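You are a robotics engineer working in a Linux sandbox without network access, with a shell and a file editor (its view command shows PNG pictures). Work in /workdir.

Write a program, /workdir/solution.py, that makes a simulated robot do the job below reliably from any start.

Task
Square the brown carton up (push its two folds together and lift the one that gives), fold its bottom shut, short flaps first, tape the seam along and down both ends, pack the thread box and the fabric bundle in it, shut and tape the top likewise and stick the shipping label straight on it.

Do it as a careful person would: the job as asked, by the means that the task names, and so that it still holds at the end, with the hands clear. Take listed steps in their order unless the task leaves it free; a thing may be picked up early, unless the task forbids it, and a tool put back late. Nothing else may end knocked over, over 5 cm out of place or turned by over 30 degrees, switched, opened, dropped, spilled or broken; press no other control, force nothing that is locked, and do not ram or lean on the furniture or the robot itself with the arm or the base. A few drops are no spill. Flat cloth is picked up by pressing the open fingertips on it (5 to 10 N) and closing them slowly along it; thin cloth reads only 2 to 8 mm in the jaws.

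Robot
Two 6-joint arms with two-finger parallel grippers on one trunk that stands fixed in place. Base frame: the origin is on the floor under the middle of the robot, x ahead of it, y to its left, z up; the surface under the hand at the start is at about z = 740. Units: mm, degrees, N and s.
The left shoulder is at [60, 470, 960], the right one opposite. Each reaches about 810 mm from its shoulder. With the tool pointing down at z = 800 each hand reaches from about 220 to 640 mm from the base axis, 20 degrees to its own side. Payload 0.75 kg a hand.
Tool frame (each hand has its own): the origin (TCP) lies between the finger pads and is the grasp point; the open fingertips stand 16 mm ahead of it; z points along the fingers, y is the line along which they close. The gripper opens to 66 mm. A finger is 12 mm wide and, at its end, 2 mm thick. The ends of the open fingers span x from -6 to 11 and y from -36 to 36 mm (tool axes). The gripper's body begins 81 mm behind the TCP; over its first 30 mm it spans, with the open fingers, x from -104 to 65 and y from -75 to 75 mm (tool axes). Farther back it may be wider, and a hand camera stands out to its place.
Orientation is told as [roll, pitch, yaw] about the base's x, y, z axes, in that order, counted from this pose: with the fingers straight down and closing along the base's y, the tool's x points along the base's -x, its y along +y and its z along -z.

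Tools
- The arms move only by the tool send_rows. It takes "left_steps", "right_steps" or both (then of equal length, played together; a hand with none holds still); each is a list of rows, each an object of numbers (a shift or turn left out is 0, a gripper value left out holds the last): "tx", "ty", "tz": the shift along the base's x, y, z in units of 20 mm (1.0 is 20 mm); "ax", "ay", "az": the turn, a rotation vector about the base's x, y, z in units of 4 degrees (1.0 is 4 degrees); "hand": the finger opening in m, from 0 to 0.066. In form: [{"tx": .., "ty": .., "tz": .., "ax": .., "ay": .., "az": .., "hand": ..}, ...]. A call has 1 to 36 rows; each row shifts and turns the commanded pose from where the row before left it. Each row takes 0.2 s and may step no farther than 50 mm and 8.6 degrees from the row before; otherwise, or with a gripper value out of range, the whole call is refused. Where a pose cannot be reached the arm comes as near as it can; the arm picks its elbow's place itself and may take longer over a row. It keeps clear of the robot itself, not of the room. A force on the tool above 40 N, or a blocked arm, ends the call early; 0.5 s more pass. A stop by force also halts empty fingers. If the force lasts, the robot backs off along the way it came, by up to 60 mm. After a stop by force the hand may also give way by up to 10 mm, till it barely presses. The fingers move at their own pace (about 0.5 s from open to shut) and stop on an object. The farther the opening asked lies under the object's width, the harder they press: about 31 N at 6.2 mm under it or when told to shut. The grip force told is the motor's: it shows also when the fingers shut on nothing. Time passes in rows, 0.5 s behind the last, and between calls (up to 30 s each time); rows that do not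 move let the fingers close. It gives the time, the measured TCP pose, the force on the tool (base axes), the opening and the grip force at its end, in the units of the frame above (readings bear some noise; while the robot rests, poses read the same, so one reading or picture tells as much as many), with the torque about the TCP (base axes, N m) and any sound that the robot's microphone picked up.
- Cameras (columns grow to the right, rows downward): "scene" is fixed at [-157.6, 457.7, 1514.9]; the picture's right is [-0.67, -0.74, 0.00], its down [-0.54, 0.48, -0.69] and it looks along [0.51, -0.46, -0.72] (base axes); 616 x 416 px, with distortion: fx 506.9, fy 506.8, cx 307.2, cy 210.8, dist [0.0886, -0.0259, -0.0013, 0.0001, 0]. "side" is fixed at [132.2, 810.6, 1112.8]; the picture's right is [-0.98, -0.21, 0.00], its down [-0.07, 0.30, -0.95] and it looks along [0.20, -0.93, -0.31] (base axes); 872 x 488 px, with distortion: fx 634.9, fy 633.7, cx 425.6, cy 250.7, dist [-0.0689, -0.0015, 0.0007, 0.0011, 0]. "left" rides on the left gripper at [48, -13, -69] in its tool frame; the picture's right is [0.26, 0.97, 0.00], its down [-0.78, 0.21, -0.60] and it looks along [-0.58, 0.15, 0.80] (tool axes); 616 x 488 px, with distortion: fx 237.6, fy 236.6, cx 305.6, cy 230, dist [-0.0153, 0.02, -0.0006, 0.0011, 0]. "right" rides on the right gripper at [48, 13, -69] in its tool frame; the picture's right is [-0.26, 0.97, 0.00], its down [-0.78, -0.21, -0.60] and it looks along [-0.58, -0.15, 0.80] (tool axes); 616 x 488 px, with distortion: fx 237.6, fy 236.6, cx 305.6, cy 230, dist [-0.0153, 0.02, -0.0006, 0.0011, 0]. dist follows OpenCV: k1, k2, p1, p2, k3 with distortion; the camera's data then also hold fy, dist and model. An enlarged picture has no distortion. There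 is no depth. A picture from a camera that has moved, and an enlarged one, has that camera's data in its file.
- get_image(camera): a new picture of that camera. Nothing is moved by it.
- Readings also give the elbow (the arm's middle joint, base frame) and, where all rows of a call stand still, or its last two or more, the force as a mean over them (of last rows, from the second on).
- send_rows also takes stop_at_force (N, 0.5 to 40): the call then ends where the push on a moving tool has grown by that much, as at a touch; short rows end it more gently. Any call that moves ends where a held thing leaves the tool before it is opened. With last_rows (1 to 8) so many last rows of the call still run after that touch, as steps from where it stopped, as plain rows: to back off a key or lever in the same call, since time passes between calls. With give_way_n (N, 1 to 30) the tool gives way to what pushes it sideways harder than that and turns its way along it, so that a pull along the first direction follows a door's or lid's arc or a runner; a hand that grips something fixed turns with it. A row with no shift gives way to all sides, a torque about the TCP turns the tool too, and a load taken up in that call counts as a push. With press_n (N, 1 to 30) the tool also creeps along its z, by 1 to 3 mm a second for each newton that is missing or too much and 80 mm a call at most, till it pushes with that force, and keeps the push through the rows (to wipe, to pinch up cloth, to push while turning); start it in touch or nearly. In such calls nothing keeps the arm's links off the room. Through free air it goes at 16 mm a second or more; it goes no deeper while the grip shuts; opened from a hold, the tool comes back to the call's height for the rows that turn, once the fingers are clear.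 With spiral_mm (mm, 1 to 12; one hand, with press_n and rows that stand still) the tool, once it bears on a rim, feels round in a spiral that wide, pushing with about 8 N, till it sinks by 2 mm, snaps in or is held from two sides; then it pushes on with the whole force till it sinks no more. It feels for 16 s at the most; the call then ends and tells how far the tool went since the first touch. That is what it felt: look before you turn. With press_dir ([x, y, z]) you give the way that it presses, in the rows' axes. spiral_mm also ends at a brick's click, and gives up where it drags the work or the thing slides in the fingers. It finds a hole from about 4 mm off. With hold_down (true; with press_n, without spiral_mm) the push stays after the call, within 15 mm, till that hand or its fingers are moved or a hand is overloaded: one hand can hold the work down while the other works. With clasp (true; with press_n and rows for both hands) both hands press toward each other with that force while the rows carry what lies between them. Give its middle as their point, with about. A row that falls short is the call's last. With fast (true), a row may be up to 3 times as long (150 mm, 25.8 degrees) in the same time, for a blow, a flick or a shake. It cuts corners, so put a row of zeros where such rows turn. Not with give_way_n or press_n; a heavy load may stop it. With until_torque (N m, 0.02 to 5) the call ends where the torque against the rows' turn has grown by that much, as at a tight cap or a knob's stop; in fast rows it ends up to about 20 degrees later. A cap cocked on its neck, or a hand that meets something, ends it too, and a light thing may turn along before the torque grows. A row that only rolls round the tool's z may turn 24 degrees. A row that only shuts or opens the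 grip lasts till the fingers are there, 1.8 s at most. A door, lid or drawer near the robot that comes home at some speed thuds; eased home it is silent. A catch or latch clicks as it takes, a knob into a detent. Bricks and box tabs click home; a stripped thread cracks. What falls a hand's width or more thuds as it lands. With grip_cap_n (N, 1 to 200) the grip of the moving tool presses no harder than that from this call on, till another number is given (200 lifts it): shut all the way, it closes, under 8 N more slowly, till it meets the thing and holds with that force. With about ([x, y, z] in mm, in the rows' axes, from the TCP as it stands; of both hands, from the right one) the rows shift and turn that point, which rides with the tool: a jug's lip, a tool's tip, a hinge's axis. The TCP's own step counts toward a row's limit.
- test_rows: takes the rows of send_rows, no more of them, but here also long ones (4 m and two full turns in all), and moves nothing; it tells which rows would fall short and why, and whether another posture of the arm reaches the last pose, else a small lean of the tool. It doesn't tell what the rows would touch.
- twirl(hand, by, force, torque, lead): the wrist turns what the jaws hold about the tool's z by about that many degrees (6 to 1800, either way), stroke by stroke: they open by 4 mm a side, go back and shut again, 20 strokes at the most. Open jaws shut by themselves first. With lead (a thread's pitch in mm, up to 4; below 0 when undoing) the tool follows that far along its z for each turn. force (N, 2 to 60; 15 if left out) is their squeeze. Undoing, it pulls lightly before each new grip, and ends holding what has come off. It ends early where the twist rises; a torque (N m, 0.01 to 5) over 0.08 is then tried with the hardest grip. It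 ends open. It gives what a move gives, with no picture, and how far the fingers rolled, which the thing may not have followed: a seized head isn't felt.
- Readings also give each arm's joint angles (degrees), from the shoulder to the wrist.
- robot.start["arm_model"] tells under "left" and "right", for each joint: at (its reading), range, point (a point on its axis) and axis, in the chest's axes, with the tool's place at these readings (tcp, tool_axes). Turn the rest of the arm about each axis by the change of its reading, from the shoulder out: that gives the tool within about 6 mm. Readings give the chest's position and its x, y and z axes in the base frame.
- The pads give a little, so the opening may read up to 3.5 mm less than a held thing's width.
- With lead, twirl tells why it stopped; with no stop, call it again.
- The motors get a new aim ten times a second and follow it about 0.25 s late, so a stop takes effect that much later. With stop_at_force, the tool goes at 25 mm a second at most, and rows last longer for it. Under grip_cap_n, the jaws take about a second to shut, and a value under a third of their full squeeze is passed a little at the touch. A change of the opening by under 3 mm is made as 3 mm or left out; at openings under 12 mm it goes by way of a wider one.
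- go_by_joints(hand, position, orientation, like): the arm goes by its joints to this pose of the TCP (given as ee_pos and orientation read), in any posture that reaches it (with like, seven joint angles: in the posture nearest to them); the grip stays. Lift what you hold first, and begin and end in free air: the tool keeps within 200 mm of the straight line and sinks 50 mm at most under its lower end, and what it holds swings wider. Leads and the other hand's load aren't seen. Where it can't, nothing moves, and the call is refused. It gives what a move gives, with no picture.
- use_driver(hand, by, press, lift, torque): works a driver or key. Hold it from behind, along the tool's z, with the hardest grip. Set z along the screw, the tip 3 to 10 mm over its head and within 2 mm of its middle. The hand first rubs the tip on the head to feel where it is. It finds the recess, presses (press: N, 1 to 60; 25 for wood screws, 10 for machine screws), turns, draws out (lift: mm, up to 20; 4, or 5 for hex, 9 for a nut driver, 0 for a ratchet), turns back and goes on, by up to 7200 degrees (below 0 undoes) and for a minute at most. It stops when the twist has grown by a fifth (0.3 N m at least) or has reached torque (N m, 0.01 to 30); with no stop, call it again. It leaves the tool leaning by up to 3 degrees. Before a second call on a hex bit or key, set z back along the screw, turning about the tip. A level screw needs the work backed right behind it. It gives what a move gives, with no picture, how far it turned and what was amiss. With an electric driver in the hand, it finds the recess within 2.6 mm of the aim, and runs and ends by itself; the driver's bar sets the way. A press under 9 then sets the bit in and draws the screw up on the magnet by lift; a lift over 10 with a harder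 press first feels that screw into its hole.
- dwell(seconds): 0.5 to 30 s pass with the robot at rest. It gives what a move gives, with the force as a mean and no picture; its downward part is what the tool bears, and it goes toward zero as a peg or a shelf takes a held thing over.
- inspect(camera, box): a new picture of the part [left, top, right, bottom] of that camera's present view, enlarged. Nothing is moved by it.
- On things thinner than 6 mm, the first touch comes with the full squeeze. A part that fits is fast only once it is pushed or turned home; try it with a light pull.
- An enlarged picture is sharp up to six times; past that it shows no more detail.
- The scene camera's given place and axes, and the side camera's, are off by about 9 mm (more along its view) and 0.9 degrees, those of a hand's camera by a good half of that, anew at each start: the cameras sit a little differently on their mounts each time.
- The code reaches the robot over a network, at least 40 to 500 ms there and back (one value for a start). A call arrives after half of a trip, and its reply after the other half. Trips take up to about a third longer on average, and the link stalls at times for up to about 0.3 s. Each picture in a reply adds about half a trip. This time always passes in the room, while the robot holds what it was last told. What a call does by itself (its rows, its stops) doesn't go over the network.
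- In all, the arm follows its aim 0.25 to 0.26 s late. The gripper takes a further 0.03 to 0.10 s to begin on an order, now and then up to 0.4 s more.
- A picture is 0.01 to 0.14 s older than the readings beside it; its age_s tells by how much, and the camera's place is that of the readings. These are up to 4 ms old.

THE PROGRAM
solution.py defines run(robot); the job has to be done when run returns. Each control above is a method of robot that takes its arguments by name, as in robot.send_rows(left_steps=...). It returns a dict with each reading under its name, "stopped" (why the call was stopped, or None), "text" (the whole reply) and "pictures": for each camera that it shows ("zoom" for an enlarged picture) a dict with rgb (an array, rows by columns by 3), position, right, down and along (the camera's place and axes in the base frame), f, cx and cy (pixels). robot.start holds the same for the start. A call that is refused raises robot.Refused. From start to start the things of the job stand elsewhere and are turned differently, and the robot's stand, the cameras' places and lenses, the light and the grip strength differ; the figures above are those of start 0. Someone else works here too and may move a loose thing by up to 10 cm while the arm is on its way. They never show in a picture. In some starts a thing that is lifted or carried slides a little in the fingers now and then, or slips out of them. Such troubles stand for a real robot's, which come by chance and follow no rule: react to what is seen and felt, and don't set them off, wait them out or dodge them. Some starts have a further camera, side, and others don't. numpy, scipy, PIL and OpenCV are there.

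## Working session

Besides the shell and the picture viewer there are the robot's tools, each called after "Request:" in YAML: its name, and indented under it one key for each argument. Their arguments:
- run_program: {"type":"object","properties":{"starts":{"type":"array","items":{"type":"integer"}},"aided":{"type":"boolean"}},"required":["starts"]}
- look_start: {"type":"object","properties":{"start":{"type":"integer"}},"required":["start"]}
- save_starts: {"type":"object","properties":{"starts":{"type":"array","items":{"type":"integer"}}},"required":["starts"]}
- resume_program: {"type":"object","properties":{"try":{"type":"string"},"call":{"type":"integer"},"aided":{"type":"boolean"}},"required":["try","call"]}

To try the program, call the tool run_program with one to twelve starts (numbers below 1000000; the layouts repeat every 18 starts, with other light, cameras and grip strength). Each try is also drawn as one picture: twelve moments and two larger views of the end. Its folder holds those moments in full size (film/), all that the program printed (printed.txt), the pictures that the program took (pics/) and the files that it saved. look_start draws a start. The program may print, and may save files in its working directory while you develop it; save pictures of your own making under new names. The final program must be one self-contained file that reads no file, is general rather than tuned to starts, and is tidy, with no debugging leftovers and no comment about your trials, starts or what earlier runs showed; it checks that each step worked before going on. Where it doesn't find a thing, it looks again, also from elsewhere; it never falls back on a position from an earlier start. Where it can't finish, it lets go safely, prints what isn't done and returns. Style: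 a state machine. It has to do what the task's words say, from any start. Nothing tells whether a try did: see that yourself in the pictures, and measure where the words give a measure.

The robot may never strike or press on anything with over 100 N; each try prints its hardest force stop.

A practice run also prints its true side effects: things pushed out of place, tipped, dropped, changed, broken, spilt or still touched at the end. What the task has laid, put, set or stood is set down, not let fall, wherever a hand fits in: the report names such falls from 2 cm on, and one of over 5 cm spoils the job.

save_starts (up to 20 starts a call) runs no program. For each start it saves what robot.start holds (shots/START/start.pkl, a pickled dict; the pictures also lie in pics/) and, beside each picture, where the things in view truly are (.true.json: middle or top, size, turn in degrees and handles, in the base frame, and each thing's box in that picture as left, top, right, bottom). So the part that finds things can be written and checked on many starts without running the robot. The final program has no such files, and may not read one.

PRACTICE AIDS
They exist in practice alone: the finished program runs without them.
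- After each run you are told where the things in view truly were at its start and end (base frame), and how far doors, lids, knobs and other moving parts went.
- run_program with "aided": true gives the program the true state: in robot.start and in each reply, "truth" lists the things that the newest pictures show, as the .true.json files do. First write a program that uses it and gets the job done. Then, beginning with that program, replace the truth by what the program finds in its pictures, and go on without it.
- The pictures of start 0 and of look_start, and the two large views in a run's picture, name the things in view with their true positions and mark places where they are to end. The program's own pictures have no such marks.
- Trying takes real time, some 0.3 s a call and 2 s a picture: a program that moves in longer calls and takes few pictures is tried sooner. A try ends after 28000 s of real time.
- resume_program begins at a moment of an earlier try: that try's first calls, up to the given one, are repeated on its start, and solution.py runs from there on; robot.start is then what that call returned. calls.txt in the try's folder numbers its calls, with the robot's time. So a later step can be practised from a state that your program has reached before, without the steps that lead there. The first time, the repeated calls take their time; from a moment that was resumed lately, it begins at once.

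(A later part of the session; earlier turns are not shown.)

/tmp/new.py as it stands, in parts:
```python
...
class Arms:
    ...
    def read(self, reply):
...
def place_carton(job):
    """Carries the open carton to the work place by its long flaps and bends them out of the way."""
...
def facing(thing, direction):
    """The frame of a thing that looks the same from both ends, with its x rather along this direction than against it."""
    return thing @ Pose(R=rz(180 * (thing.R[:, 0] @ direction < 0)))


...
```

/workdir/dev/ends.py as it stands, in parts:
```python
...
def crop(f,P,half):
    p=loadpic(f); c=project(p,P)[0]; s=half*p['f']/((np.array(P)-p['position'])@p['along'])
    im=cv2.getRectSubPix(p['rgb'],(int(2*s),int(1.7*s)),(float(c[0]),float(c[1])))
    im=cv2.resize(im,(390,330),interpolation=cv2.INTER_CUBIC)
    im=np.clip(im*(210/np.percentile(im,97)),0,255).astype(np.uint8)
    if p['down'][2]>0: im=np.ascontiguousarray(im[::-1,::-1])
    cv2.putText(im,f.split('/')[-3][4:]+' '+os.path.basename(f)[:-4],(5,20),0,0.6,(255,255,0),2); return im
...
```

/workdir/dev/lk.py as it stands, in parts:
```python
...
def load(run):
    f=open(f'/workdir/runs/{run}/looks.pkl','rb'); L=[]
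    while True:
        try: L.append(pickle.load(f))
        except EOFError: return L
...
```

View /tmp/a.png

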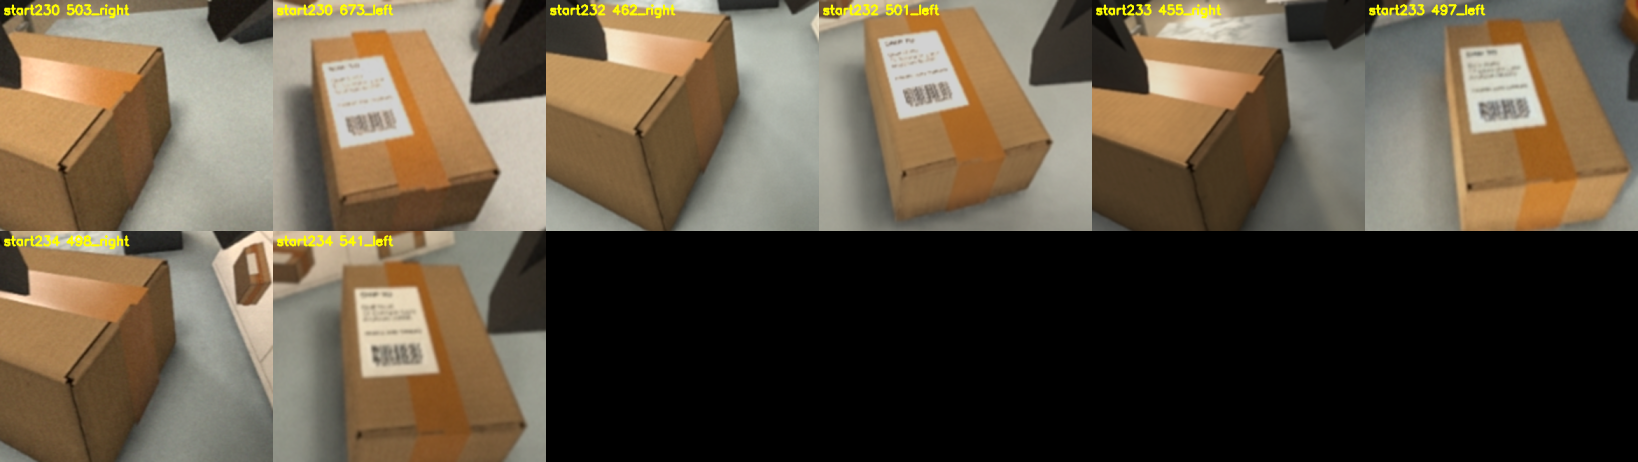

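Request:
run_program:
  starts: [235,246,247,248,249,238]

```text
start 235: the program ran to its end; ended at 864 s after 451 calls; force stops 0; side effects: none; picture: runs/104_start235/film.png
truly, at the start (base frame, mm): brown carton middle [485.0, -9.0, 742.0], turned -106.0 degrees; thread box middle [454.0, 324.0, 762.0], turned 162.0 degrees; brown carton inside top [442.0, 4.0, 818.0], turned -106.0 degrees; fabric bundle middle [552.0, -442.0, 759.0], turned -10.0 degrees; shipping label middle [647.0, 343.0, 815.0], turned -94.0 degrees; brown carton back bottom flap middle [357.0, -127.0, 751.0], turned to 0.0 degrees (shut 90.0, open 0.0); brown carton right bottom flap middle [353.0, -157.0, 744.0], turned to -0.0 degrees (shut 90.0, open 0.0); brown carton left bottom flap middle [412.0, 44.0, 748.0], turned to 0.0 degrees (shut 90.0, open 0.0); brown carton back wall middle [443.0, -153.0, 751.0], turned to 178.0 degrees (shut 90.0, open 0.0); brown carton front bottom flap middle [400.0, 16.0, 742.0], turned to 0.0 degrees (shut 90.0, open 0.0); brown carton left wall middle [494.0, 20.0, 748.0], turned to 2.0 degrees (shut 90.0, open 0.0); label feeder middle [673.0, 342.0, 777.0], turned -94.0 degrees; brown carton back top flap middle [528.0, -178.0, 751.0], turned to 0.0 degrees (shut 90.0, open 0.0); brown carton left top flap middle [575.0, -4.0, 748.0], turned to 0.0 degrees (shut 90.0, open 0.0)
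truly, at the end (base frame, mm): brown carton middle [436.0, -106.0, 792.0], turned 171.0 degrees; thread box middle [442.0, -75.0, 769.0], turned 172.0 degrees; brown carton inside top [449.0, -30.0, 748.0], turned 171.0 degrees; fabric bundle middle [451.0, 13.0, 766.0], turned -9.0 degrees; shipping label middle [461.0, -6.0, 845.0], turned -100.0 degrees; brown carton right top flap middle [383.0, -20.0, 839.0], turned to 90.0 degrees (shut 90.0, open 0.0); brown carton front top flap middle [442.0, -68.0, 843.0], turned to 90.2 degrees (shut 90.0, open 0.0); brown carton back top flap middle [459.0, 7.0, 843.0], turned to 90.3 degrees (shut 90.0, open 0.0); brown carton right wall middle [346.0, -13.0, 792.0], turned to 91.7 degrees (shut 90.0, open 0.0); brown carton left top flap middle [519.0, -40.0, 839.0], turned to 90.0 degrees (shut 90.0, open 0.0); brown carton back wall middle [466.0, 45.0, 792.0], turned to 88.3 degrees (shut 90.0, open 0.0); brown carton right bottom flap middle [383.0, -20.0, 745.0], turned to 89.7 degrees (shut 90.0, open 0.0); brown carton front bottom flap middle [442.0, -68.0, 742.0], turned to 90.0 degrees (shut 90.0, open 0.0); brown carton back bottom flap middle [459.0, 7.0, 742.0], turned to 90.0 degrees (shut 90.0, open 0.0); brown carton left wall middle [556.0, -47.0, 792.0], turned to 91.7 degrees (shut 90.0, open 0.0)
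truly, parts that move: brown carton back bottom flap turns from 90 (shut) to 0 (open) degrees: 0 at the start, -48 to 90.4 on the way, 90 at the end; brown carton right bottom flap turns from 90 (shut) to 0 (open) degrees: -0 at the start, -16.7 to 136.8 on the way, 89.7 at the end; brown carton left bottom flap turns from 90 (shut) to 0 (open) degrees: 0 at the start, -17.4 to 132.1 on the way, 89.7 at the end; brown carton back wall turns from 90 (shut) to 0 (open) degrees: 178 at the start, 45 to 178 on the way, 88.3 at the end; brown carton front bottom flap turns from 90 (shut) to 0 (open) degrees: 0 at the start, -70.9 to 90.3 on the way, 90 at the end; brown carton left wall turns from 90 (shut) to 0 (open) degrees: 2 at the start, 2 to 135 on the way, 91.7 at the end; brown carton back top flap turns from 90 (shut) to 0 (open) degrees: 0 at the start, -47.4 to 90.3 on the way, 90.3 at the end; brown carton left top flap turns from 90 (shut) to 0 (open) degrees: 0 at the start, 0 to 121 on the way, 90 at the end
Done.

start 246: the program ran to its end; ended at 1111 s after 518 calls; force stops 0; side effects: none; picture: runs/104_start246/film.png
truly, at the start (base frame, mm): brown carton middle [411.0, 19.0, 742.0], turned -87.0 degrees; thread box middle [359.0, 307.0, 762.0], turned -58.0 degrees; brown carton inside top [366.0, 17.0, 818.0], turned -87.0 degrees; fabric bundle middle [584.0, -406.0, 759.0], turned -94.0 degrees; shipping label middle [485.0, 275.0, 815.0], turned -90.0 degrees; brown carton back bottom flap middle [329.0, -135.0, 751.0], turned to 0.0 degrees (shut 90.0, open 0.0); brown carton right bottom flap middle [335.0, -165.0, 744.0], turned to -0.0 degrees (shut 90.0, open 0.0); brown carton back wall middle [418.0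, -130.0, 751.0], turned to 178.0 degrees (shut 90.0, open 0.0); brown carton left bottom flap middle [325.0, 45.0, 748.0], turned to 0.0 degrees (shut 90.0, open 0.0); brown carton right wall middle [419.0, -161.0, 744.0], turned to 2.0 degrees (shut 90.0, open 0.0); brown carton left wall middle [409.0, 49.0, 748.0], turned to 2.0 degrees (shut 90.0, open 0.0); brown carton front bottom flap middle [322.0, 15.0, 742.0], turned to 0.0 degrees (shut 90.0, open 0.0); brown carton back top flap middle [507.0, -126.0, 751.0], turned to 0.0 degrees (shut 90.0, open 0.0); brown carton left top flap middle [494.0, 53.0, 748.0], turned to 0.0 degrees (shut 90.0, open 0.0); brown carton right top flap middle [504.0, -157.0, 744.0], turned to -0.0 degrees (shut 90.0, open 0.0); label feeder middle [511.0, 275.0, 777.0], turned -90.0 degrees
truly, at the end (base frame, mm): brown carton middle [408.0, -107.0, 792.0], turned 162.0 degrees; thread box middle [415.0, -78.0, 769.0], turned -18.0 degrees; brown carton inside top [432.0, -34.0, 748.0], turned 162.0 degrees; fabric bundle middle [436.0, 7.0, 766.0], turned 162.0 degrees; shipping label middle [444.0, -11.0, 845.0], turned -108.0 degrees; brown carton front top flap middle [420.0, -71.0, 843.0], turned to 90.1 degrees (shut 90.0, open 0.0); brown carton right top flap middle [369.0, -15.0, 839.0], turned to 90.0 degrees (shut 90.0, open 0.0); brown carton back top flap middle [449.0, 1.0, 843.0], turned to 90.3 degrees (shut 90.0, open 0.0); brown carton right wall middle [333.0, -2.0, 792.0], turned to 91.7 degrees (shut 90.0, open 0.0); brown carton left top flap middle [500.0, -56.0, 839.0], turned to 90.0 degrees (shut 90.0, open 0.0); brown carton back wall middle [461.0, 37.0, 792.0], turned to 88.3 degrees (shut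 90.0, open 0.0); brown carton front bottom flap middle [420.0, -71.0, 742.0], turned to 90.0 degrees (shut 90.0, open 0.0); brown carton left wall middle [536.0, -69.0, 792.0], turned to 91.7 degrees (shut 90.0, open 0.0); brown carton back bottom flap middle [449.0, 1.0, 742.0], turned to 90.0 degrees (shut 90.0, open 0.0); red tape gun middle [371.0, -371.0, 769.0], turned 4.0 degrees; brown carton left bottom flap middle [500.0, -56.0, 745.0], turned to 89.7 degrees (shut 90.0, open 0.0)
truly, parts that move: brown carton back bottom flap turns from 90 (shut) to 0 (open) degrees: 0 at the start, -49.5 to 90.3 on the way, 90 at the end; brown carton right bottom flap turns from 90 (shut) to 0 (open) degrees: -0 at the start, -18.2 to 141.4 on the way, 89.7 at the end; brown carton back wall turns from 90 (shut) to 0 (open) degrees: 178 at the start, 45 to 178 on the way, 88.3 at the end; brown carton left bottom flap turns from 90 (shut) to 0 (open) degrees: 0 at the start, -17.3 to 128.9 on the way, 89.7 at the end; brown carton right wall turns from 90 (shut) to 0 (open) degrees: 2 at the start, 2 to 135 on the way, 91.7 at the end; brown carton left wall turns from 90 (shut) to 0 (open) degrees: 2 at the start, 2 to 135 on the way, 91.7 at the end; brown carton front bottom flap turns from 90 (shut) to 0 (open) degrees: 0 at the start, -71.2 to 90.3 on the way, 90 at the end; brown carton back top flap turns from 90 (shut) to 0 (open) degrees: 0 at the start, -48.2 to 90.3 on the way, 90.3 at the end
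Done.

start 247: the program ran to its end; ended at 867 s after 444 calls; force stops 0; side effects: none; picture: runs/104_start247/film.png
truly, at the start (base frame, mm): brown carton middle [445.0, 40.0, 742.0], turned -90.0 degrees; thread box middle [456.0, 277.0, 762.0], turned -112.0 degrees; brown carton inside top [400.0, 40.0, 818.0], turned -90.0 degrees; fabric bundle middle [491.0, -500.0, 759.0], turned -10.0 degrees; shipping label middle [684.0, 237.0, 815.0], turned -88.0 degrees; brown carton back bottom flap middle [355.0, -110.0, 751.0], turned to 0.0 degrees (shut 90.0, open 0.0); brown carton back wall middle [444.0, -110.0, 751.0], turned to 178.0 degrees (shut 90.0, open 0.0); brown carton back top flap middle [533.0, -111.0, 751.0], turned to 0.0 degrees (shut 90.0, open 0.0); red tape gun middle [486.0, -335.0, 769.0], turned 11.0 degrees; brown carton left bottom flap middle [360.0, 70.0, 748.0], turned to 0.0 degrees (shut 90.0, open 0.0); brown carton front bottom flap middle [356.0, 40.0, 742.0], turned to 0.0 degrees (shut 90.0, open 0.0); brown carton left wall middle [445.0, 70.0, 748.0], turned to 2.0 degrees (shut 90.0, open 0.0); brown carton front top flap middle [534.0, 39.0, 742.0], turned to 0.0 degrees (shut 90.0, open 0.0); brown carton left top flap middle [530.0, 70.0, 748.0], turned to 0.0 degrees (shut 90.0, open 0.0); label feeder middle [710.0, 238.0, 777.0], turned -88.0 degrees
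truly, at the end (base frame, mm): brown carton middle [394.0, -119.0, 792.0], turned 158.0 degrees; thread box middle [394.0, -84.0, 769.0], turned -19.0 degrees; brown carton inside top [422.0, -48.0, 748.0], turned 158.0 degrees; fabric bundle middle [434.0, -10.0, 766.0], turned -23.0 degrees; shipping label middle [438.0, -26.0, 845.0], turned -113.0 degrees; brown carton front top flap middle [408.0, -83.0, 843.0], turned to 90.1 degrees (shut 90.0, open 0.0); brown carton right top flap middle [360.0, -24.0, 839.0], turned to 90.0 degrees (shut 90.0, open 0.0); brown carton back top flap middle [441.0, -13.0, 843.0], turned to 90.3 degrees (shut 90.0, open 0.0); brown carton right wall middle [325.0, -9.0, 792.0], turned to 91.7 degrees (shut 90.0, open 0.0); brown carton left top flap middle [489.0, -73.0, 839.0], turned to 90.0 degrees (shut 90.0, open 0.0); brown carton back wall middle [455.0, 22.0, 792.0], turned to 88.3 degrees (shut 90.0, open 0.0); brown carton front bottom flap middle [408.0, -83.0, 742.0], turned to 90.0 degrees (shut 90.0, open 0.0); brown carton left wall middle [524.0, -88.0, 792.0], turned to 91.7 degrees (shut 90.0, open 0.0); brown carton back bottom flap middle [441.0, -13.0, 742.0], turned to 90.0 degrees (shut 90.0, open 0.0); brown carton left bottom flap middle [489.0, -73.0, 745.0], turned to 89.7 degrees (shut 90.0, open 0.0)
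truly, parts that move: brown carton back bottom flap turns from 90 (shut) to 0 (open) degrees: 0 at the start, -48.2 to 90.3 on the way, 90 at the end; brown carton back wall turns from 90 (shut) to 0 (open) degrees: 178 at the start, 45 to 178 on the way, 88.3 at the end; brown carton back top flap turns from 90 (shut) to 0 (open) degrees: 0 at the start, -48.4 to 90.3 on the way, 90.3 at the end; brown carton left bottom flap turns from 90 (shut) to 0 (open) degrees: 0 at the start, -17.5 to 133.1 on the way, 89.7 at the end; brown carton front bottom flap turns from 90 (shut) to 0 (open) degrees: 0 at the start, -70.9 to 90.3 on the way, 90 at the end; brown carton left wall turns from 90 (shut) to 0 (open) degrees: 2 at the start, 2 to 135 on the way, 91.7 at the end; brown carton front top flap turns from 90 (shut) to 0 (open) degrees: 0 at the start, -70.8 to 90.3 on the way, 90.1 at the end; brown carton left top flap turns from 90 (shut) to 0 (open) degrees: 0 at the start, 0 to 119.7 on the way, 90 at the end
Done.

start 248: the program ran to its end; ended at 1753 s after 929 calls; force stops 0; side effects: none; picture: runs/104_start248/film.png
truly, at the start (base frame, mm): brown carton middle [379.0, 52.0, 742.0], turned -75.0 degrees; thread box middle [523.0, 310.0, 762.0], turned -128.0 degrees; brown carton inside top [335.0, 40.0, 818.0], turned -75.0 degrees; fabric bundle middle [493.0, -507.0, 759.0], turned 6.0 degrees; shipping label middle [662.0, 246.0, 815.0], turned -72.0 degrees; brown carton back bottom flap middle [331.0, -116.0, 751.0], turned to 0.0 degrees (shut 90.0, open 0.0); brown carton back wall middle [417.0, -93.0, 751.0], turned to 178.0 degrees (shut 90.0, open 0.0); brown carton right bottom flap middle [342.0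, -144.0, 744.0], turned to -0.0 degrees (shut 90.0, open 0.0); brown carton right wall middle [425.0, -123.0, 744.0], turned to 2.0 degrees (shut 90.0, open 0.0); brown carton left wall middle [371.0, 81.0, 748.0], turned to 2.0 degrees (shut 90.0, open 0.0); brown carton left top flap middle [453.0, 102.0, 748.0], turned to 0.0 degrees (shut 90.0, open 0.0); brown carton front bottom flap middle [293.0, 29.0, 742.0], turned to 0.0 degrees (shut 90.0, open 0.0); brown carton left bottom flap middle [289.0, 59.0, 748.0], turned to 0.0 degrees (shut 90.0, open 0.0); brown carton back top flap middle [503.0, -71.0, 751.0], turned to 0.0 degrees (shut 90.0, open 0.0); brown carton front top flap middle [464.0, 74.0, 742.0], turned to 0.0 degrees (shut 90.0, open 0.0); brown carton right top flap middle [507.0, -101.0, 744.0], turned to -0.0 degrees (shut 90.0, open 0.0)
truly, at the end (base frame, mm): brown carton middle [417.0, -112.0, 792.0], turned 165.0 degrees; thread box middle [418.0, -81.0, 769.0], turned 164.0 degrees; brown carton inside top [436.0, -38.0, 748.0], turned 165.0 degrees; fabric bundle middle [445.0, 4.0, 766.0], turned -15.0 degrees; shipping label middle [450.0, -17.0, 845.0], turned -105.0 degrees; brown carton right top flap middle [372.0, -22.0, 839.0], turned to 90.0 degrees (shut 90.0, open 0.0); brown carton front top flap middle [426.0, -75.0, 843.0], turned to 90.2 degrees (shut 90.0, open 0.0); brown carton back top flap middle [450.0, -1.0, 843.0], turned to 90.3 degrees (shut 90.0, open 0.0); brown carton right wall middle [335.0, -11.0, 792.0], turned to 91.6 degrees (shut 90.0, open 0.0); brown carton left top flap middle [505.0, -55.0, 839.0], turned to 90.0 degrees (shut 90.0, open 0.0); brown carton back wall middle [460.0, 36.0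, 792.0], turned to 88.4 degrees (shut 90.0, open 0.0); brown carton front bottom flap middle [426.0, -75.0, 742.0], turned to 90.0 degrees (shut 90.0, open 0.0); brown carton left wall middle [542.0, -65.0, 792.0], turned to 91.6 degrees (shut 90.0, open 0.0); brown carton back bottom flap middle [450.0, -1.0, 742.0], turned to 90.0 degrees (shut 90.0, open 0.0)
truly, parts that move: brown carton back bottom flap turns from 90 (shut) to 0 (open) degrees: 0 at the start, -49.8 to 90.3 on the way, 90 at the end; brown carton back wall turns from 90 (shut) to 0 (open) degrees: 178 at the start, 45 to 178 on the way, 88.4 at the end; brown carton right bottom flap turns from 90 (shut) to 0 (open) degrees: -0 at the start, -17.2 to 137.6 on the way, 89.7 at the end; brown carton right wall turns from 90 (shut) to 0 (open) degrees: 2 at the start, 2 to 135 on the way, 91.6 at the end; brown carton left wall turns from 90 (shut) to 0 (open) degrees: 2 at the start, 2 to 135 on the way, 91.6 at the end; brown carton left top flap turns from 90 (shut) to 0 (open) degrees: 0 at the start, 0 to 122.5 on the way, 90 at the end; brown carton front bottom flap turns from 90 (shut) to 0 (open) degrees: 0 at the start, -71.4 to 90.3 on the way, 90 at the end; brown carton left bottom flap turns from 90 (shut) to 0 (open) degrees: 0 at the start, -18.2 to 130.2 on the way, 89.7 at the end
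tape_near_half: the tape did not stick to the near end
tape_near_half: the tape did not stick to the near end
tape_near_half: the tape did not stick to the near end
tape_near_half: the tape did not stick to the near end
tape_near_half: the tape did not stick to the near end
Done.

start 249: the program ran to its end; ended at 927 s after 482 calls; force stops 0; side effects: none; picture: runs/104_start249/film.png
truly, at the start (base frame, mm): brown carton middle [432.0, 51.0, 742.0], turned -117.0 degrees; thread box middle [324.0, 261.0, 762.0], turned -130.0 degrees; brown carton inside top [392.0, 71.0, 818.0], turned -117.0 degrees; fabric bundle middle [543.0, -447.0, 759.0], turned 0.0 degrees; shipping label middle [607.0, 291.0, 815.0], turned -71.0 degrees; brown carton back bottom flap middle [285.0, -44.0, 751.0], turned to 0.0 degrees (shut 90.0, open 0.0); brown carton right bottom flap middle [275.0, -72.0, 744.0], turned to -0.0 degrees (shut 90.0, open 0.0); brown carton back wall middle [364.0, -83.0, 751.0], turned to 178.0 degrees (shut 90.0, open 0.0); brown carton left bottom flap middle [369.0, 116.0, 748.0], turned to 0.0 degrees (shut 90.0, open 0.0); brown carton right wall middle [351.0, -110.0, 744.0], turned to 2.0 degrees (shut 90.0, open 0.0); brown carton front bottom flap middle [352.0, 91.0, 742.0], turned to 0.0 degrees (shut 90.0, open 0.0); brown carton left wall middle [445.0, 78.0, 748.0], turned to 2.0 degrees (shut 90.0, open 0.0); brown carton back top flap middle [444.0, -123.0, 751.0], turned to 0.0 degrees (shut 90.0, open 0.0); brown carton right top flap middle [427.0, -148.0, 744.0], turned to -0.0 degrees (shut 90.0, open 0.0); brown carton left top flap middle [521.0, 40.0, 748.0], turned to 0.0 degrees (shut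 90.0, open 0.0); brown carton front top flap middle [511.0, 11.0, 742.0], turned to 0.0 degrees (shut 90.0, open 0.0)
truly, at the end (base frame, mm): brown carton middle [390.0, -114.0, 792.0], turned 160.0 degrees; thread box middle [396.0, -83.0, 769.0], turned 161.0 degrees; brown carton inside top [416.0, -42.0, 748.0], turned 160.0 degrees; fabric bundle middle [428.0, 0.0, 766.0], turned -19.0 degrees; shipping label middle [431.0, -17.0, 845.0], turned -110.0 degrees; brown carton front top flap middle [403.0, -78.0, 843.0], turned to 90.1 degrees (shut 90.0, open 0.0); brown carton right top flap middle [353.0, -21.0, 839.0], turned to 90.0 degrees (shut 90.0, open 0.0); brown carton back top flap middle [434.0, -7.0, 843.0], turned to 90.3 degrees (shut 90.0, open 0.0); brown carton right wall middle [318.0, -6.0, 792.0], turned to 91.8 degrees (shut 90.0, open 0.0); brown carton left top flap middle [483.0, -65.0, 839.0], turned to 90.0 degrees (shut 90.0, open 0.0); brown carton back wall middle [446.0, 29.0, 792.0], turned to 88.2 degrees (shut 90.0, open 0.0); brown carton right bottom flap middle [353.0, -21.0, 745.0], turned to 89.7 degrees (shut 90.0, open 0.0); brown carton left wall middle [519.0, -79.0, 792.0], turned to 91.8 degrees (shut 90.0, open 0.0); brown carton back bottom flap middle [434.0, -7.0, 742.0], turned to 90.0 degrees (shut 90.0, open 0.0); brown carton left bottom flap middle [483.0, -65.0, 745.0], turned to 89.7 degrees (shut 90.0, open 0.0)
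truly, parts that move: brown carton back bottom flap turns from 90 (shut) to 0 (open) degrees: 0 at the start, -49.2 to 90.3 on the way, 90 at the end; brown carton right bottom flap turns from 90 (shut) to 0 (open) degrees: -0 at the start, -18.5 to 132.7 on the way, 89.7 at the end; brown carton back wall turns from 90 (shut) to 0 (open) degrees: 178 at the start, 45 to 178 on the way, 88.2 at the end; brown carton left bottom flap turns from 90 (shut) to 0 (open) degrees: 0 at the start, -15.7 to 132.6 on the way, 89.7 at the end; brown carton right wall turns from 90 (shut) to 0 (open) degrees: 2 at the start, 2 to 135 on the way, 91.8 at the end; brown carton front bottom flap turns from 90 (shut) to 0 (open) degrees: 0 at the start, -71.3 to 90.3 on the way, 90 at the end; brown carton left wall turns from 90 (shut) to 0 (open) degrees: 2 at the start, 2 to 135 on the way, 91.8 at the end; brown carton back top flap turns from 90 (shut) to 0 (open) degrees: 0 at the start, -48.7 to 90.3 on the way, 90.3 at the end
Done.

start 238: the program ran to its end; ended at 1034 s after 483 calls; force stops 0; side effects: none; picture: runs/104_start238/film.png
truly, at the start (base frame, mm): brown carton middle [479.0, -21.0, 742.0], turned -91.0 degrees; thread box middle [401.0, 275.0, 762.0], turned -87.0 degrees; brown carton inside top [434.0, -19.0, 818.0], turned -91.0 degrees; fabric bundle middle [572.0, -504.0, 759.0], turned 0.0 degrees; shipping label middle [614.0, 278.0, 815.0], turned -100.0 degrees; brown carton back bottom flap middle [386.0, -168.0, 751.0], turned to 0.0 degrees (shut 90.0, open 0.0); brown carton back wall middle [475.0, -170.0, 751.0], turned to 178.0 degrees (shut 90.0, open 0.0); brown carton front bottom flap middle [390.0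, -18.0, 742.0], turned to 0.0 degrees (shut 90.0, open 0.0); brown carton left bottom flap middle [395.0, 12.0, 748.0], turned to 0.0 degrees (shut 90.0, open 0.0); brown carton back top flap middle [564.0, -173.0, 751.0], turned to 0.0 degrees (shut 90.0, open 0.0); red tape gun middle [452.0, -366.0, 769.0], turned 9.0 degrees; brown carton left wall middle [480.0, 10.0, 748.0], turned to 2.0 degrees (shut 90.0, open 0.0); brown carton front top flap middle [568.0, -23.0, 742.0], turned to 0.0 degrees (shut 90.0, open 0.0); brown carton left top flap middle [564.0, 7.0, 748.0], turned to 0.0 degrees (shut 90.0, open 0.0); leaflet middle [739.0, -37.0, 873.0], turned -100.0 degrees
truly, at the end (base frame, mm): brown carton middle [400.0, -122.0, 792.0], turned 161.0 degrees; thread box middle [406.0, -90.0, 769.0], turned -17.0 degrees; brown carton inside top [425.0, -49.0, 748.0], turned 161.0 degrees; fabric bundle middle [436.0, -7.0, 766.0], turned -20.0 degrees; shipping label middle [439.0, -29.0, 845.0], turned -109.0 degrees; brown carton right top flap middle [362.0, -29.0, 839.0], turned to 90.0 degrees (shut 90.0, open 0.0); brown carton front top flap middle [412.0, -86.0, 843.0], turned to 90.1 degrees (shut 90.0, open 0.0); brown carton back top flap middle [442.0, -14.0, 843.0], turned to 90.3 degrees (shut 90.0, open 0.0); brown carton right wall middle [326.0, -15.0, 792.0], turned to 91.7 degrees (shut 90.0, open 0.0); brown carton left top flap middle [492.0, -71.0, 839.0], turned to 90.0 degrees (shut 90.0, open 0.0); brown carton back wall middle [454.0, 22.0, 792.0], turned to 88.3 degrees (shut 90.0, open 0.0); brown carton front bottom flap middle [412.0, -86.0, 742.0], turned to 90.0 degrees (shut 90.0, open 0.0); brown carton left wall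 middle [528.0, -85.0, 792.0], turned to 91.7 degrees (shut 90.0, open 0.0); brown carton back bottom flap middle [442.0, -14.0, 742.0], turned to 90.0 degrees (shut 90.0, open 0.0); brown carton left bottom flap middle [492.0, -71.0, 745.0], turned to 89.7 degrees (shut 90.0, open 0.0)
truly, parts that move: brown carton back bottom flap turns from 90 (shut) to 0 (open) degrees: 0 at the start, -49.9 to 90.4 on the way, 90 at the end; brown carton back wall turns from 90 (shut) to 0 (open) degrees: 178 at the start, 45 to 178 on the way, 88.3 at the end; brown carton front bottom flap turns from 90 (shut) to 0 (open) degrees: 0 at the start, -71.5 to 90.3 on the way, 90 at the end; brown carton left bottom flap turns from 90 (shut) to 0 (open) degrees: 0 at the start, -16.7 to 134.7 on the way, 89.7 at the end; brown carton back top flap turns from 90 (shut) to 0 (open) degrees: 0 at the start, -49.7 to 90.4 on the way, 90.3 at the end; brown carton left wall turns from 90 (shut) to 0 (open) degrees: 2 at the start, 2 to 135 on the way, 91.7 at the end; brown carton front top flap turns from 90 (shut) to 0 (open) degrees: 0 at the start, -69.7 to 90.3 on the way, 90.1 at the end; brown carton left top flap turns from 90 (shut) to 0 (open) degrees: 0 at the start, 0 to 119.1 on the way, 90 at the end
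Done.
```

```bash
cd /workdir && cp solution.py good_104.py && python3 dev/ends.py '104_*' && cp /tmp/a.png /tmp/b.png && cat src/h_tape.py
```

```text
# ---------------------------------------------------------------- taping

SEAM_END = HALF[0] + CARD + ROLLER_RADIUS  # the roller's middle, as it touches an end wall
FAR_LEG, NEAR_LEG = 44.0, 38.0             # so far the roller is told down each end; at the near one it overshoots
ROLLING_PUSH = 12.5


def gun_hold(pitch=GUN_PITCH, tcp=(-61, -18, 0)):
    """The tool in the gun's frame: on the handle, with the camera toward the nose."""
    return Pose(tcp, ry(-pitch) @ DOWN @ rz(180))


def rollable(hand, pose, limit=168.0):
    """The pose, rolled just enough about the fingers for the wrist to reach it."""
    q = inverse(hand, pose)
    return pose if q is None else pose @ Pose(R=rz(-SIDE[hand] * (np.clip(q[5], -limit, limit) - q[5])))


def gun_at(box, x, z, tilt, y=0.0):
    """The gun's pose with the roller's middle x along the seam and z over the top."""
    return box @ Pose((x, y, z + CARD), ry(tilt) @ NOSE_DOWN) @ Pose(-ROLLER)


def rolling(hold, box, x, z, tilt, y=0.0, push=(0, 0)):
    """The hand's pose for that, pushing along and up.

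    It allows for the gun twisting about the fingers under load, and for its straying to the right as it comes nearer.
    """
    gun = gun_at(box, x, z, tilt, y + 5 * ramp(-x, -40, SEAM_END))
    hand = gun @ hold
    force = box.R @ (push[0], 0, push[1])
    load = hand.pushing(force, gun(ROLLER)).push + hand.pushing(GUN_WEIGHT * EZ, gun(GUN_BALANCE)).push
    twist = np.clip(0.007 * load[3:] @ hand.R[:, 2], -6, 6)
    return (hand @ Pose(R=rz(twist))).pushing(force, gun(ROLLER))


def in_gun_reach(box):
    """Whether the gun can be taken from end to end of a carton that stands so."""
    stations = ((SEAM_END + 14, -FAR_LEG, -11), (SEAM_END + 4, 24, -15), (-SEAM_END, -NEAR_LEG, -68))
    return min(ease("right", rolling(gun_hold(), box, *station)) for station in stations) > 9 and not astray(box, 60, 18)


def gun_grip(lying):
    """The hand on the handle of the gun as it lies."""
    return rollable("right", lying @ gun_hold(5, (-48, -17, 5)))


def holds_gun(job):
    return 15 < job.arms.opening["right"] < 36


def gun_aloft(job):
    """Two poses high over the gun's place: as it was picked up, and turned for the seam."""
    high = gun_grip(job.gun_home).shifted(230 * EZ)
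    return high, Pose(high.p + 40 * EZ, axes(-EZ, y=rolling(job.gun_hold, work_place(0), 0, 0, 0).R[:, 1]))


def pick_up_gun(job):
    """In a light grip the gun tips as it is lifted, nose down, until its handle rests against the hand."""
    arms = job.arms
    lying = job.approach("tape gun", lambda: {"right": gun_grip(job.eyes.pose("tape gun")).shifted(65 * EZ)}, {"right": 56})
    job.gun_home = job.gun_home or lying
    job.must(arms.move({"right": gun_grip(lying)}, step=9), "met something at the tape gun")
    arms.grip({"right": 0}, rows=7, grip_cap_n=12)
    job.note("gripped")
    job.must(holds_gun(job), "missed the tape gun")
    arms.carry("right", GUN_WEIGHT, gun_hold().inv()(GUN_BALANCE))
    job.must(arms.shift({"right": 230 * EZ}, step=14), "could not lift the tape gun")
    arms.grip({"right": 0}, grip_cap_n=200)
    job.note("up")
    job.gun_hold = job.eyes.gun_hold()


def take_gun(job):
    """Finds the tape gun and picks it up."""
    job.eyes.thing("tape gun", "right")
    pick_up_gun(job)
    return line_up_gun


def fetch_gun(job):
    """Brings a gun that has slipped away back to its place; the carton is moved if it is in the way of that."""
    lying = job.eyes.thing("tape gun", "right")
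    if max(lying.gap(job.gun_home) / vec(20, 12)) < 1:
        job.gun_home = None
        return look_at_carton
    if job.arms.room_from_carton([gun_grip(lying).shifted(height * EZ) for height in (0, 65)]) < 15:
        goals = [flat_pose(x, y, -23, job.box.p[2]) for x, y in ((350, 30), (450, 40), (380, -70))]
        carry_carton(job, max(goals, key=lambda goal: goal.gap(gun_grip(lying))[0]))
        return look_at_carton
    pick_up_gun(job)
    job.arms.shift({"right": 60 * EZ})
    return return_gun


class Roller:
    """Steers the tape gun's roller over the carton, which the left hand holds down.

    A station is the roller's x, z and tilt, and its push along and up. All is told in the carton's frame.
    """

    def __init__(self, job):
        self.job, self.arms, self.box, self.holding = job, job.arms, job.box, job.arms.aim["left"]
        self.nearest = self.box.inv()(job.arms.tip("left"))[0] + 40  # that the roller may come to the left fingertips
        self.gun = self.lag = None

    def go(self, *stations, step=5, steer=(0, 0, 0)):
        """Goes through the stations. What the roller then lags along the axes to steer is made up on the next way."""
        arms, box = self.arms, self.box
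        right = [rolling(self.job.gun_hold, box, x, z, tilt, push=push) for x, z, tilt, *push in stations]
        left = [self.holding.pushing(self.holding.push[:3] - 0.6 * along * (abs(along) > 2) * box.R[:, 0])
                for *_, along, _ in stations]
        self.job.must(arms.move({"left": left, "right": right}, step=step, spin=3), "the tape gun was stopped on the carton")
        wanted = gun_at(box, *stations[-1][:3])
        self.gun = arms.at["right"] @ right[-1].inv() @ wanted
        self.lag = (wanted(ROLLER) - self.gun(ROLLER)) @ box.R
        arms.drives["right"].bias.p += box.R @ (0.85 * np.clip(self.lag, -14, 14) * steer)

    def reach(self, station, steer, step=5):
        """Goes to a station and corrects the roller's place there."""
        for _ in range(3):
            self.go(station, step=step, steer=steer)
            if np.abs(self.lag * steer).max() < 3:
                return

    def roll(self, x, tilt=-15):
        """Rolls along the seam."""
        self.go((x, ROLLER_RADIUS, tilt, -1, -ROLLING_PUSH), step=8, steer=(0.7, 1, 0))

    def stick(self, x, z, tilt, way):
        """Presses on an end wall harder and harder till the tape is heard; gives the push with which to roll on."""
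        self.arms.sounds.clear()
        for push in (5, 6, 7, 8):
            self.go((x, z, tilt, push * way, 0), steer=(0, 0.5, 0.5))
            if "rip" in self.arms.sounds or self.lag[0] * way < -16:
                break
        return (push + 1.5) * way

    def look(self, axes=(1, 1, 1)):
        """Corrects the carton's place by where the roller is seen on it. Gives the error, or None if it isn't seen."""
        error = self.job.eyes.gun_error(self.box, self.gun)
        if error is not None:
            self.box = self.box.shifted(-self.box.R @ (error * axes))
        return error

    def listen(self, where):
        """The tape rips as it is laid, and snaps if it parts."""
        self.job.must("rip" in self.arms.sounds and "snap" not in self.arms.sounds, "the tape did not stick " + where)
        self.arms.sounds.clear()


def line_up_gun(job):
    """Holds the roller over the seam in sight of the left camera, until it is seen where it is meant to be."""
    arms = job.arms
    roller = job.roller = Roller(job)
    job.strip_sounded_right[job.end] = False
    arms.swing({"right": gun_aloft(job)[1]})
    arms.swing({"right": rolling(job.gun_hold, job.box, 75, 55, -15, -140)})
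    job.must(arms.move({"right": rolling(job.gun_hold, job.box, 65, 40, -15)}, step=15), "met something over the carton")
    arms.settle(["right"])
    job.gun_hold = job.eyes.gun_hold()
    for attempt in range(4):
        roller.reach((roller.nearest + 14, 26, -15, 0, 0), (1, 1, 1), step=8)
        error = roller.look()
        job.note("hover")
        if error is not None and np.abs(error).max() < 5 + 2 * attempt:
            return tape_far_half
    raise Trouble("the roller is not seen over the seam")


def tape_far_half(job):
    """Starts the strip on the far end, and rolls it up and along the seam as far as the left fingers."""
    arms, roller, end = job.arms, job.roller, SEAM_END
    roller.go((end + 16, 26, -13, 0, 0), (end + 16, -FAR_LEG, -11, 0, 0), step=12)
    arms.settle(["right"])
    roller.reach((end + 8, -FAR_LEG, -11, 0, 0), (0, 1, 1))
    job.note("ready")
    roller.go((end, -FAR_LEG, -11, 0, 0))
    push = roller.stick(end, -FAR_LEG, -11, -1)
    job.note("on far")
    roller.go((end, -26, -12, push, 0), steer=(0, 1, 1))
    roller.reach((end, -10, -13, push, 0), (0, 1, 1))
    job.note("far top")
    roller.listen("to the far end")
    roller.go((end + 5, -6, -15, 0, 0), (end + 5, 24, -15, 0, 0), step=10)
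    arms.settle(["right"])
    roller.reach((93, 22, -15, 0, 0), (1, 1, 1), step=10)
    job.note("over")
    roller.go((93, ROLLER_RADIUS, -15, 0, -5), steer=(1, 1, 0))
    job.must(roller.lag[2] < 12, "the roller missed the top")
    roller.box = roller.box.shifted(-0.7 * roller.lag[2] * EZ)
    roller.reach((93, ROLLER_RADIUS, -15, 0, -ROLLING_PUSH), (1, 1, 0))
    job.note("on top")
    roller.roll(72)
    for x in (roller.nearest + 22, roller.nearest):
        roller.roll(x)
        roller.look((0.5, 1, 0))
    job.note("mid")
    roller.listen("along the seam")
    return tape_near_half


def tape_near_half(job):
    """The left hand moves aside; the strip goes on along the seam and down the near end, and is cut off there."""
    arms, roller, box, end = job.arms, job.roller, job.box, SEAM_END
    side = box @ tool((0, 56, CARD), leaning(EY, 50, EY))
    arms.move({"left": Pose(roller.holding.p + box.R @ (-45, 25, 50), roller.holding.R)}, step=12)
    arms.swing({"left": Pose(box((-80, 130, 80)), roller.holding.toward(side, 0.5).R)})
    arms.swing({"left": side.shifted(box.R @ (0, 25, 45))})
    arms.move({"left": side.shifted(20 * EZ)})
    arms.settle(["left"])
    roller.holding = side.pushing(-15 * EZ)
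    job.must(arms.move({"left": roller.holding}, step=8), "could not hold the carton")
    job.note("side")
    for x, tilt in ((-8, -15), (-40, -17), (-72, -20), (-96, -25)):
        roller.roll(x, tilt)
    job.note("off")
    roller.listen("along the seam")
    roller.go((-105, ROLLER_RADIUS, -30, 0, 0), step=30)
    job.gun_hold = job.eyes.gun_hold()
    for _ in range(3):
        roller.go((-end - 10, 8, -45, 0, 0), (-end - 10, -12, -66, 0, 0), step=30)
        arms.settle(["right"])
        roller.reach((-end - 5, -12, -68, 0, 0), (0, 1, 1))
        job.note("round")
        job.must("snap" not in arms.sounds, "the tape parted at the near edge")
        roller.go((-end, -12, -68, 0, 0))
        push = roller.stick(-end, -12, -68, 1)
        job.note("edge")
        if roller.lag[0] > -16:
            break
        roller.go((-end + 10, 16, -60, 0, 0), step=12)  # it has climbed back onto the top
        roller.box = roller.box.shifted(-9 * EZ)
    roller.go((-end, -26, -68, push, 0), steer=(0, 1, 1))
    job.must(roller.lag[0] > -22, "the roller is not on the near end")
    job.note("half")
    roller.listen("to the near end")
    roller.go((-end, -NEAR_LEG, -68, push, 0), steer=(0, 1, 0))
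    job.note("wall")
    job.strip_sounded_right[job.end] = True
    if "snap" not in arms.sounds:
        roller.go((-end - 6, -NEAR_LEG - 6, -60, 0, 0), (-end - 24, -NEAR_LEG - 30, -36, 0, 0), step=10)
    job.note("cut")
    return leave_seam


def leave_seam(job):
    """Takes the gun off to the right of the carton, which the left hand holds down till then."""
    arms, box = job.arms, job.box
    if not holds_gun(job):
        return start_over
    x, y, _ = (box.inv() @ arms.at["right"] @ job.gun_hold.inv())(ROLLER)
    if y > -130:
        arms.move({"left": arms.aim["left"].pushing(-17 * (arms.tip("left")[2] < box.p[2] + 20) * EZ)})
        off_wall = (12 * np.sign(x) * (abs(x) > HALF[0]), 0, 15)
        arms.move({"right": [arms.aim["right"].shifted(box.R @ off_wall).pushing(np.zeros(3)),
                             rolling(job.gun_hold, box, x + off_wall[0], 40, -25 if x < 0 else -12, -60)]}, step=15)
        arms.move({"right": rolling(job.gun_hold, box, 0.4 * x, 50, -10, -190),
                   "left": Pose(arms.aim["left"].p + box.R @ (0, 50, 70), arms.aim["left"].R)})
    return return_gun


def lift_gun(job):
    """Lifts the gun, if the hand still has it, so that it can be laid back."""
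    arms = job.arms
    if not holds_gun(job):
        return start_over
    arms.carry("right", GUN_WEIGHT, gun_hold().inv()(GUN_BALANCE))
    arms.shift({"right": max(TABLE + 250 - arms.at["right"].p[2], 20) * EZ}, step=14)
    arms.grip({"right": 0}, grip_cap_n=200)
    arms.settle(["right"])
    return return_gun


def return_gun(job):
    """Sets the gun's nose down where it lay and lowers its handle round that point."""
    arms = job.arms
    high, turned = gun_aloft(job)
    nose = job.gun_home((ROLLER[0] + ROLLER_RADIUS, 0, 0)) * (1, 1, 0) + (TABLE + 3) * EZ
    level = gun_grip(job.gun_home).shifted(job.gun_home.R @ (-10, 0, -2))

    def lowered(dip):
        return Pose(level.turned(job.gun_home.R @ (0, dip, 0), nose).p, level.R)

    arms.swing({"right": turned})
    arms.swing({"right": high})
    arms.move({"right": lowered(43).shifted(25 * EZ)})
    arms.settle(["right"])
    job.note("over")
    arms.move({"right": lowered(43)}, step=8, grips={"right": 0}, grip_cap_n=12)
    arms.carry("right", 1.5)
    job.must(arms.move({"right": [lowered(a) for a in range(40, -1, -4)]}, step=10), "could not lay the tape gun down")
    job.note("down")
    arms.carry("right", 0)
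    arms.grip({"right": 50}, grip_cap_n=200)
    arms.shift({"right": -70 * level.R[:, 2] + 60 * EZ}, step=20)
    job.note("laid")
    job.gun_home = None
    return look_at_carton
```

View /tmp/b.png

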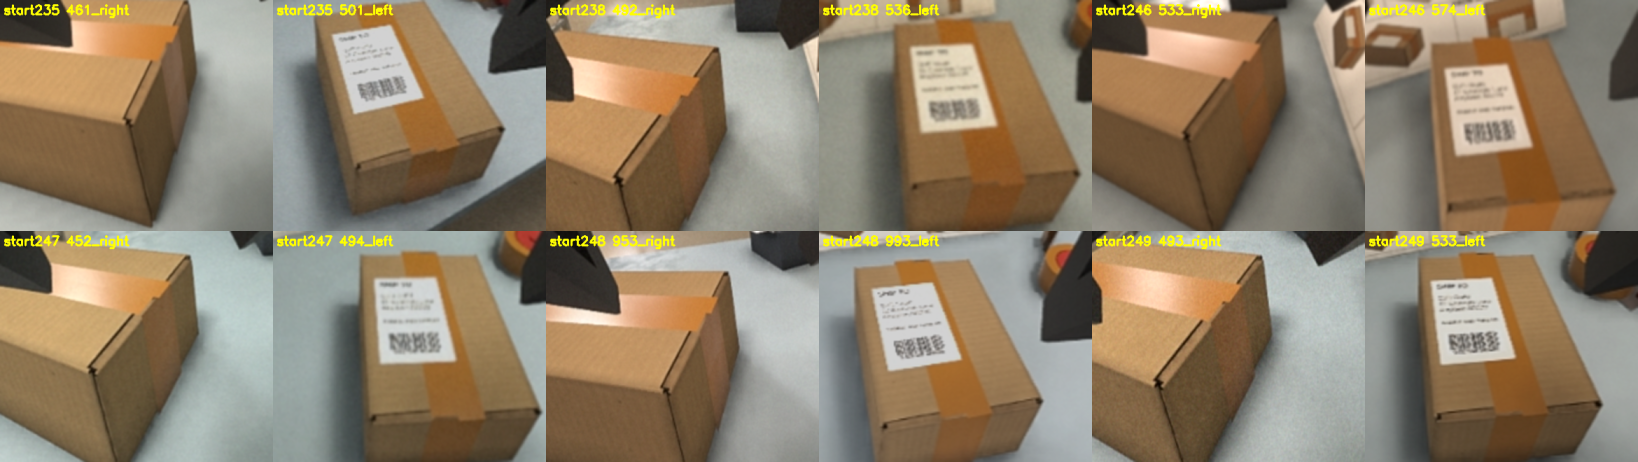

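View /workdir/runs/104_start248/film.png

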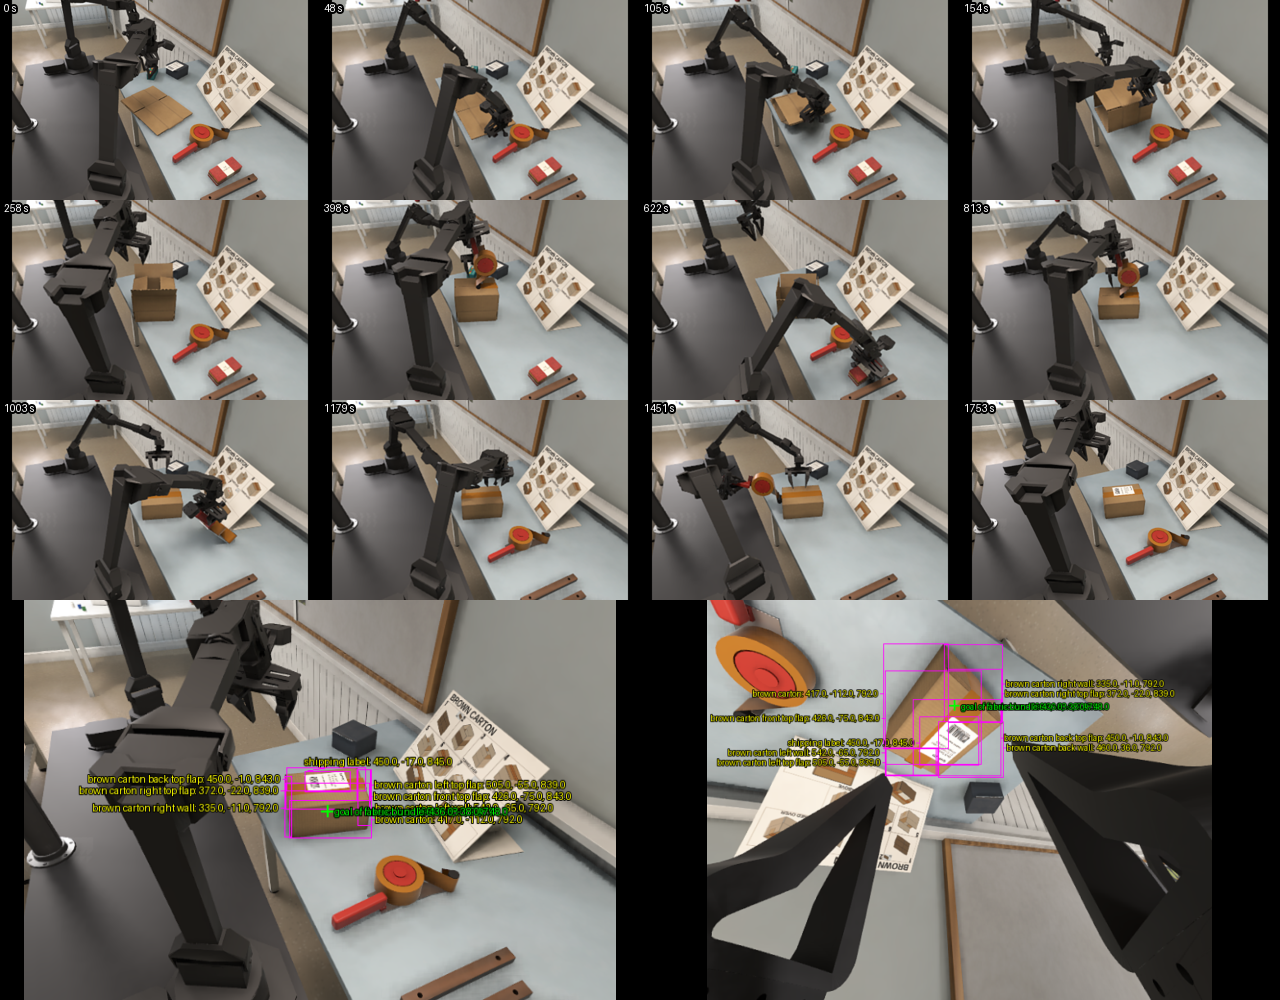

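```bash
cd /workdir && cat > /tmp/p.py <<'E'
import sys,glob,json,os
import numpy as np,cv2
sys.path.insert(0,'/workdir/dev'); from xl import loadpic,project
src=open('/workdir/dev/ends.py').read().split('rows=[]')[0]; exec(src)
d='/workdir/runs/104_start248'
fs=sorted(glob.glob(d+'/pics/*_left.png'),key=lambda f:int(os.path.basename(f).split('_')[0]))
ims=[]
for f in fs:
    j=json.load(open(f[:-4]+'.json'))
    if j['position'][2]>1150 and int(os.path.basename(f).split('_')[0])>420: ims.append(crop(f,(380,-25,800),120))
ims=ims[:12]; ims+=[0*ims[0]]*(-len(ims)%4)
im=np.vstack([np.hstack(ims[i:i+4]) for i in range(0,len(ims),4)]); cv2.imwrite('/tmp/a.png',im[:,:,::-1])
E
python3 /tmp/p.py; ls runs/104_start248; grep -n "get_image" runs/104_start248/calls.txt | awk -F'[: ]' '$1>395 && $1<620{printf "%s@%s ",$1,$3}'; ls dev
```

```text
calls.txt
film
film.png
pics
printed.txt
solution.py
397@775.9 414@799.8 416@801.8 427@821.8 451@868.2 452@868.5 454@877.8 455@878.1 461@888.7 463@893.1 465@899.9 471@913.9 475@923.0 477@925.0 479@926.4 496@950.1 498@952.1 509@972.2 533@1018.3 534@1018.6 537@1028.9 538@1029.3 545@1041.2 547@1045.5 549@1052.1 555@1066.7 559@1075.9 562@1078.9 564@1080.5 581@1103.7 583@1105.5 594@1125.4 616@1169.7 617@1170.0 619@1179.0 __pycache__
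aims.pkl
aims2.pkl
audit.py
bset.py
build.py
bun.py
bundle_driver.py
cal.pkl
cal.py
dry.py
ends.py
ex.py
fallen_driver.py
far.py
fin.py
fit0.py
fit1.py
fr.py
ge.py
gx.py
hand.py
head.txt
inside.py
kin.py
lab.py
last.sh
legs.py
lint.py
lk.py
lset.py
mont.py
obst.py
ov.sh
rl.sh
sub.py
t4.py
te.py
tipped.py
tp.py
vz.py
wrap.py
wset.py
xl.py
```

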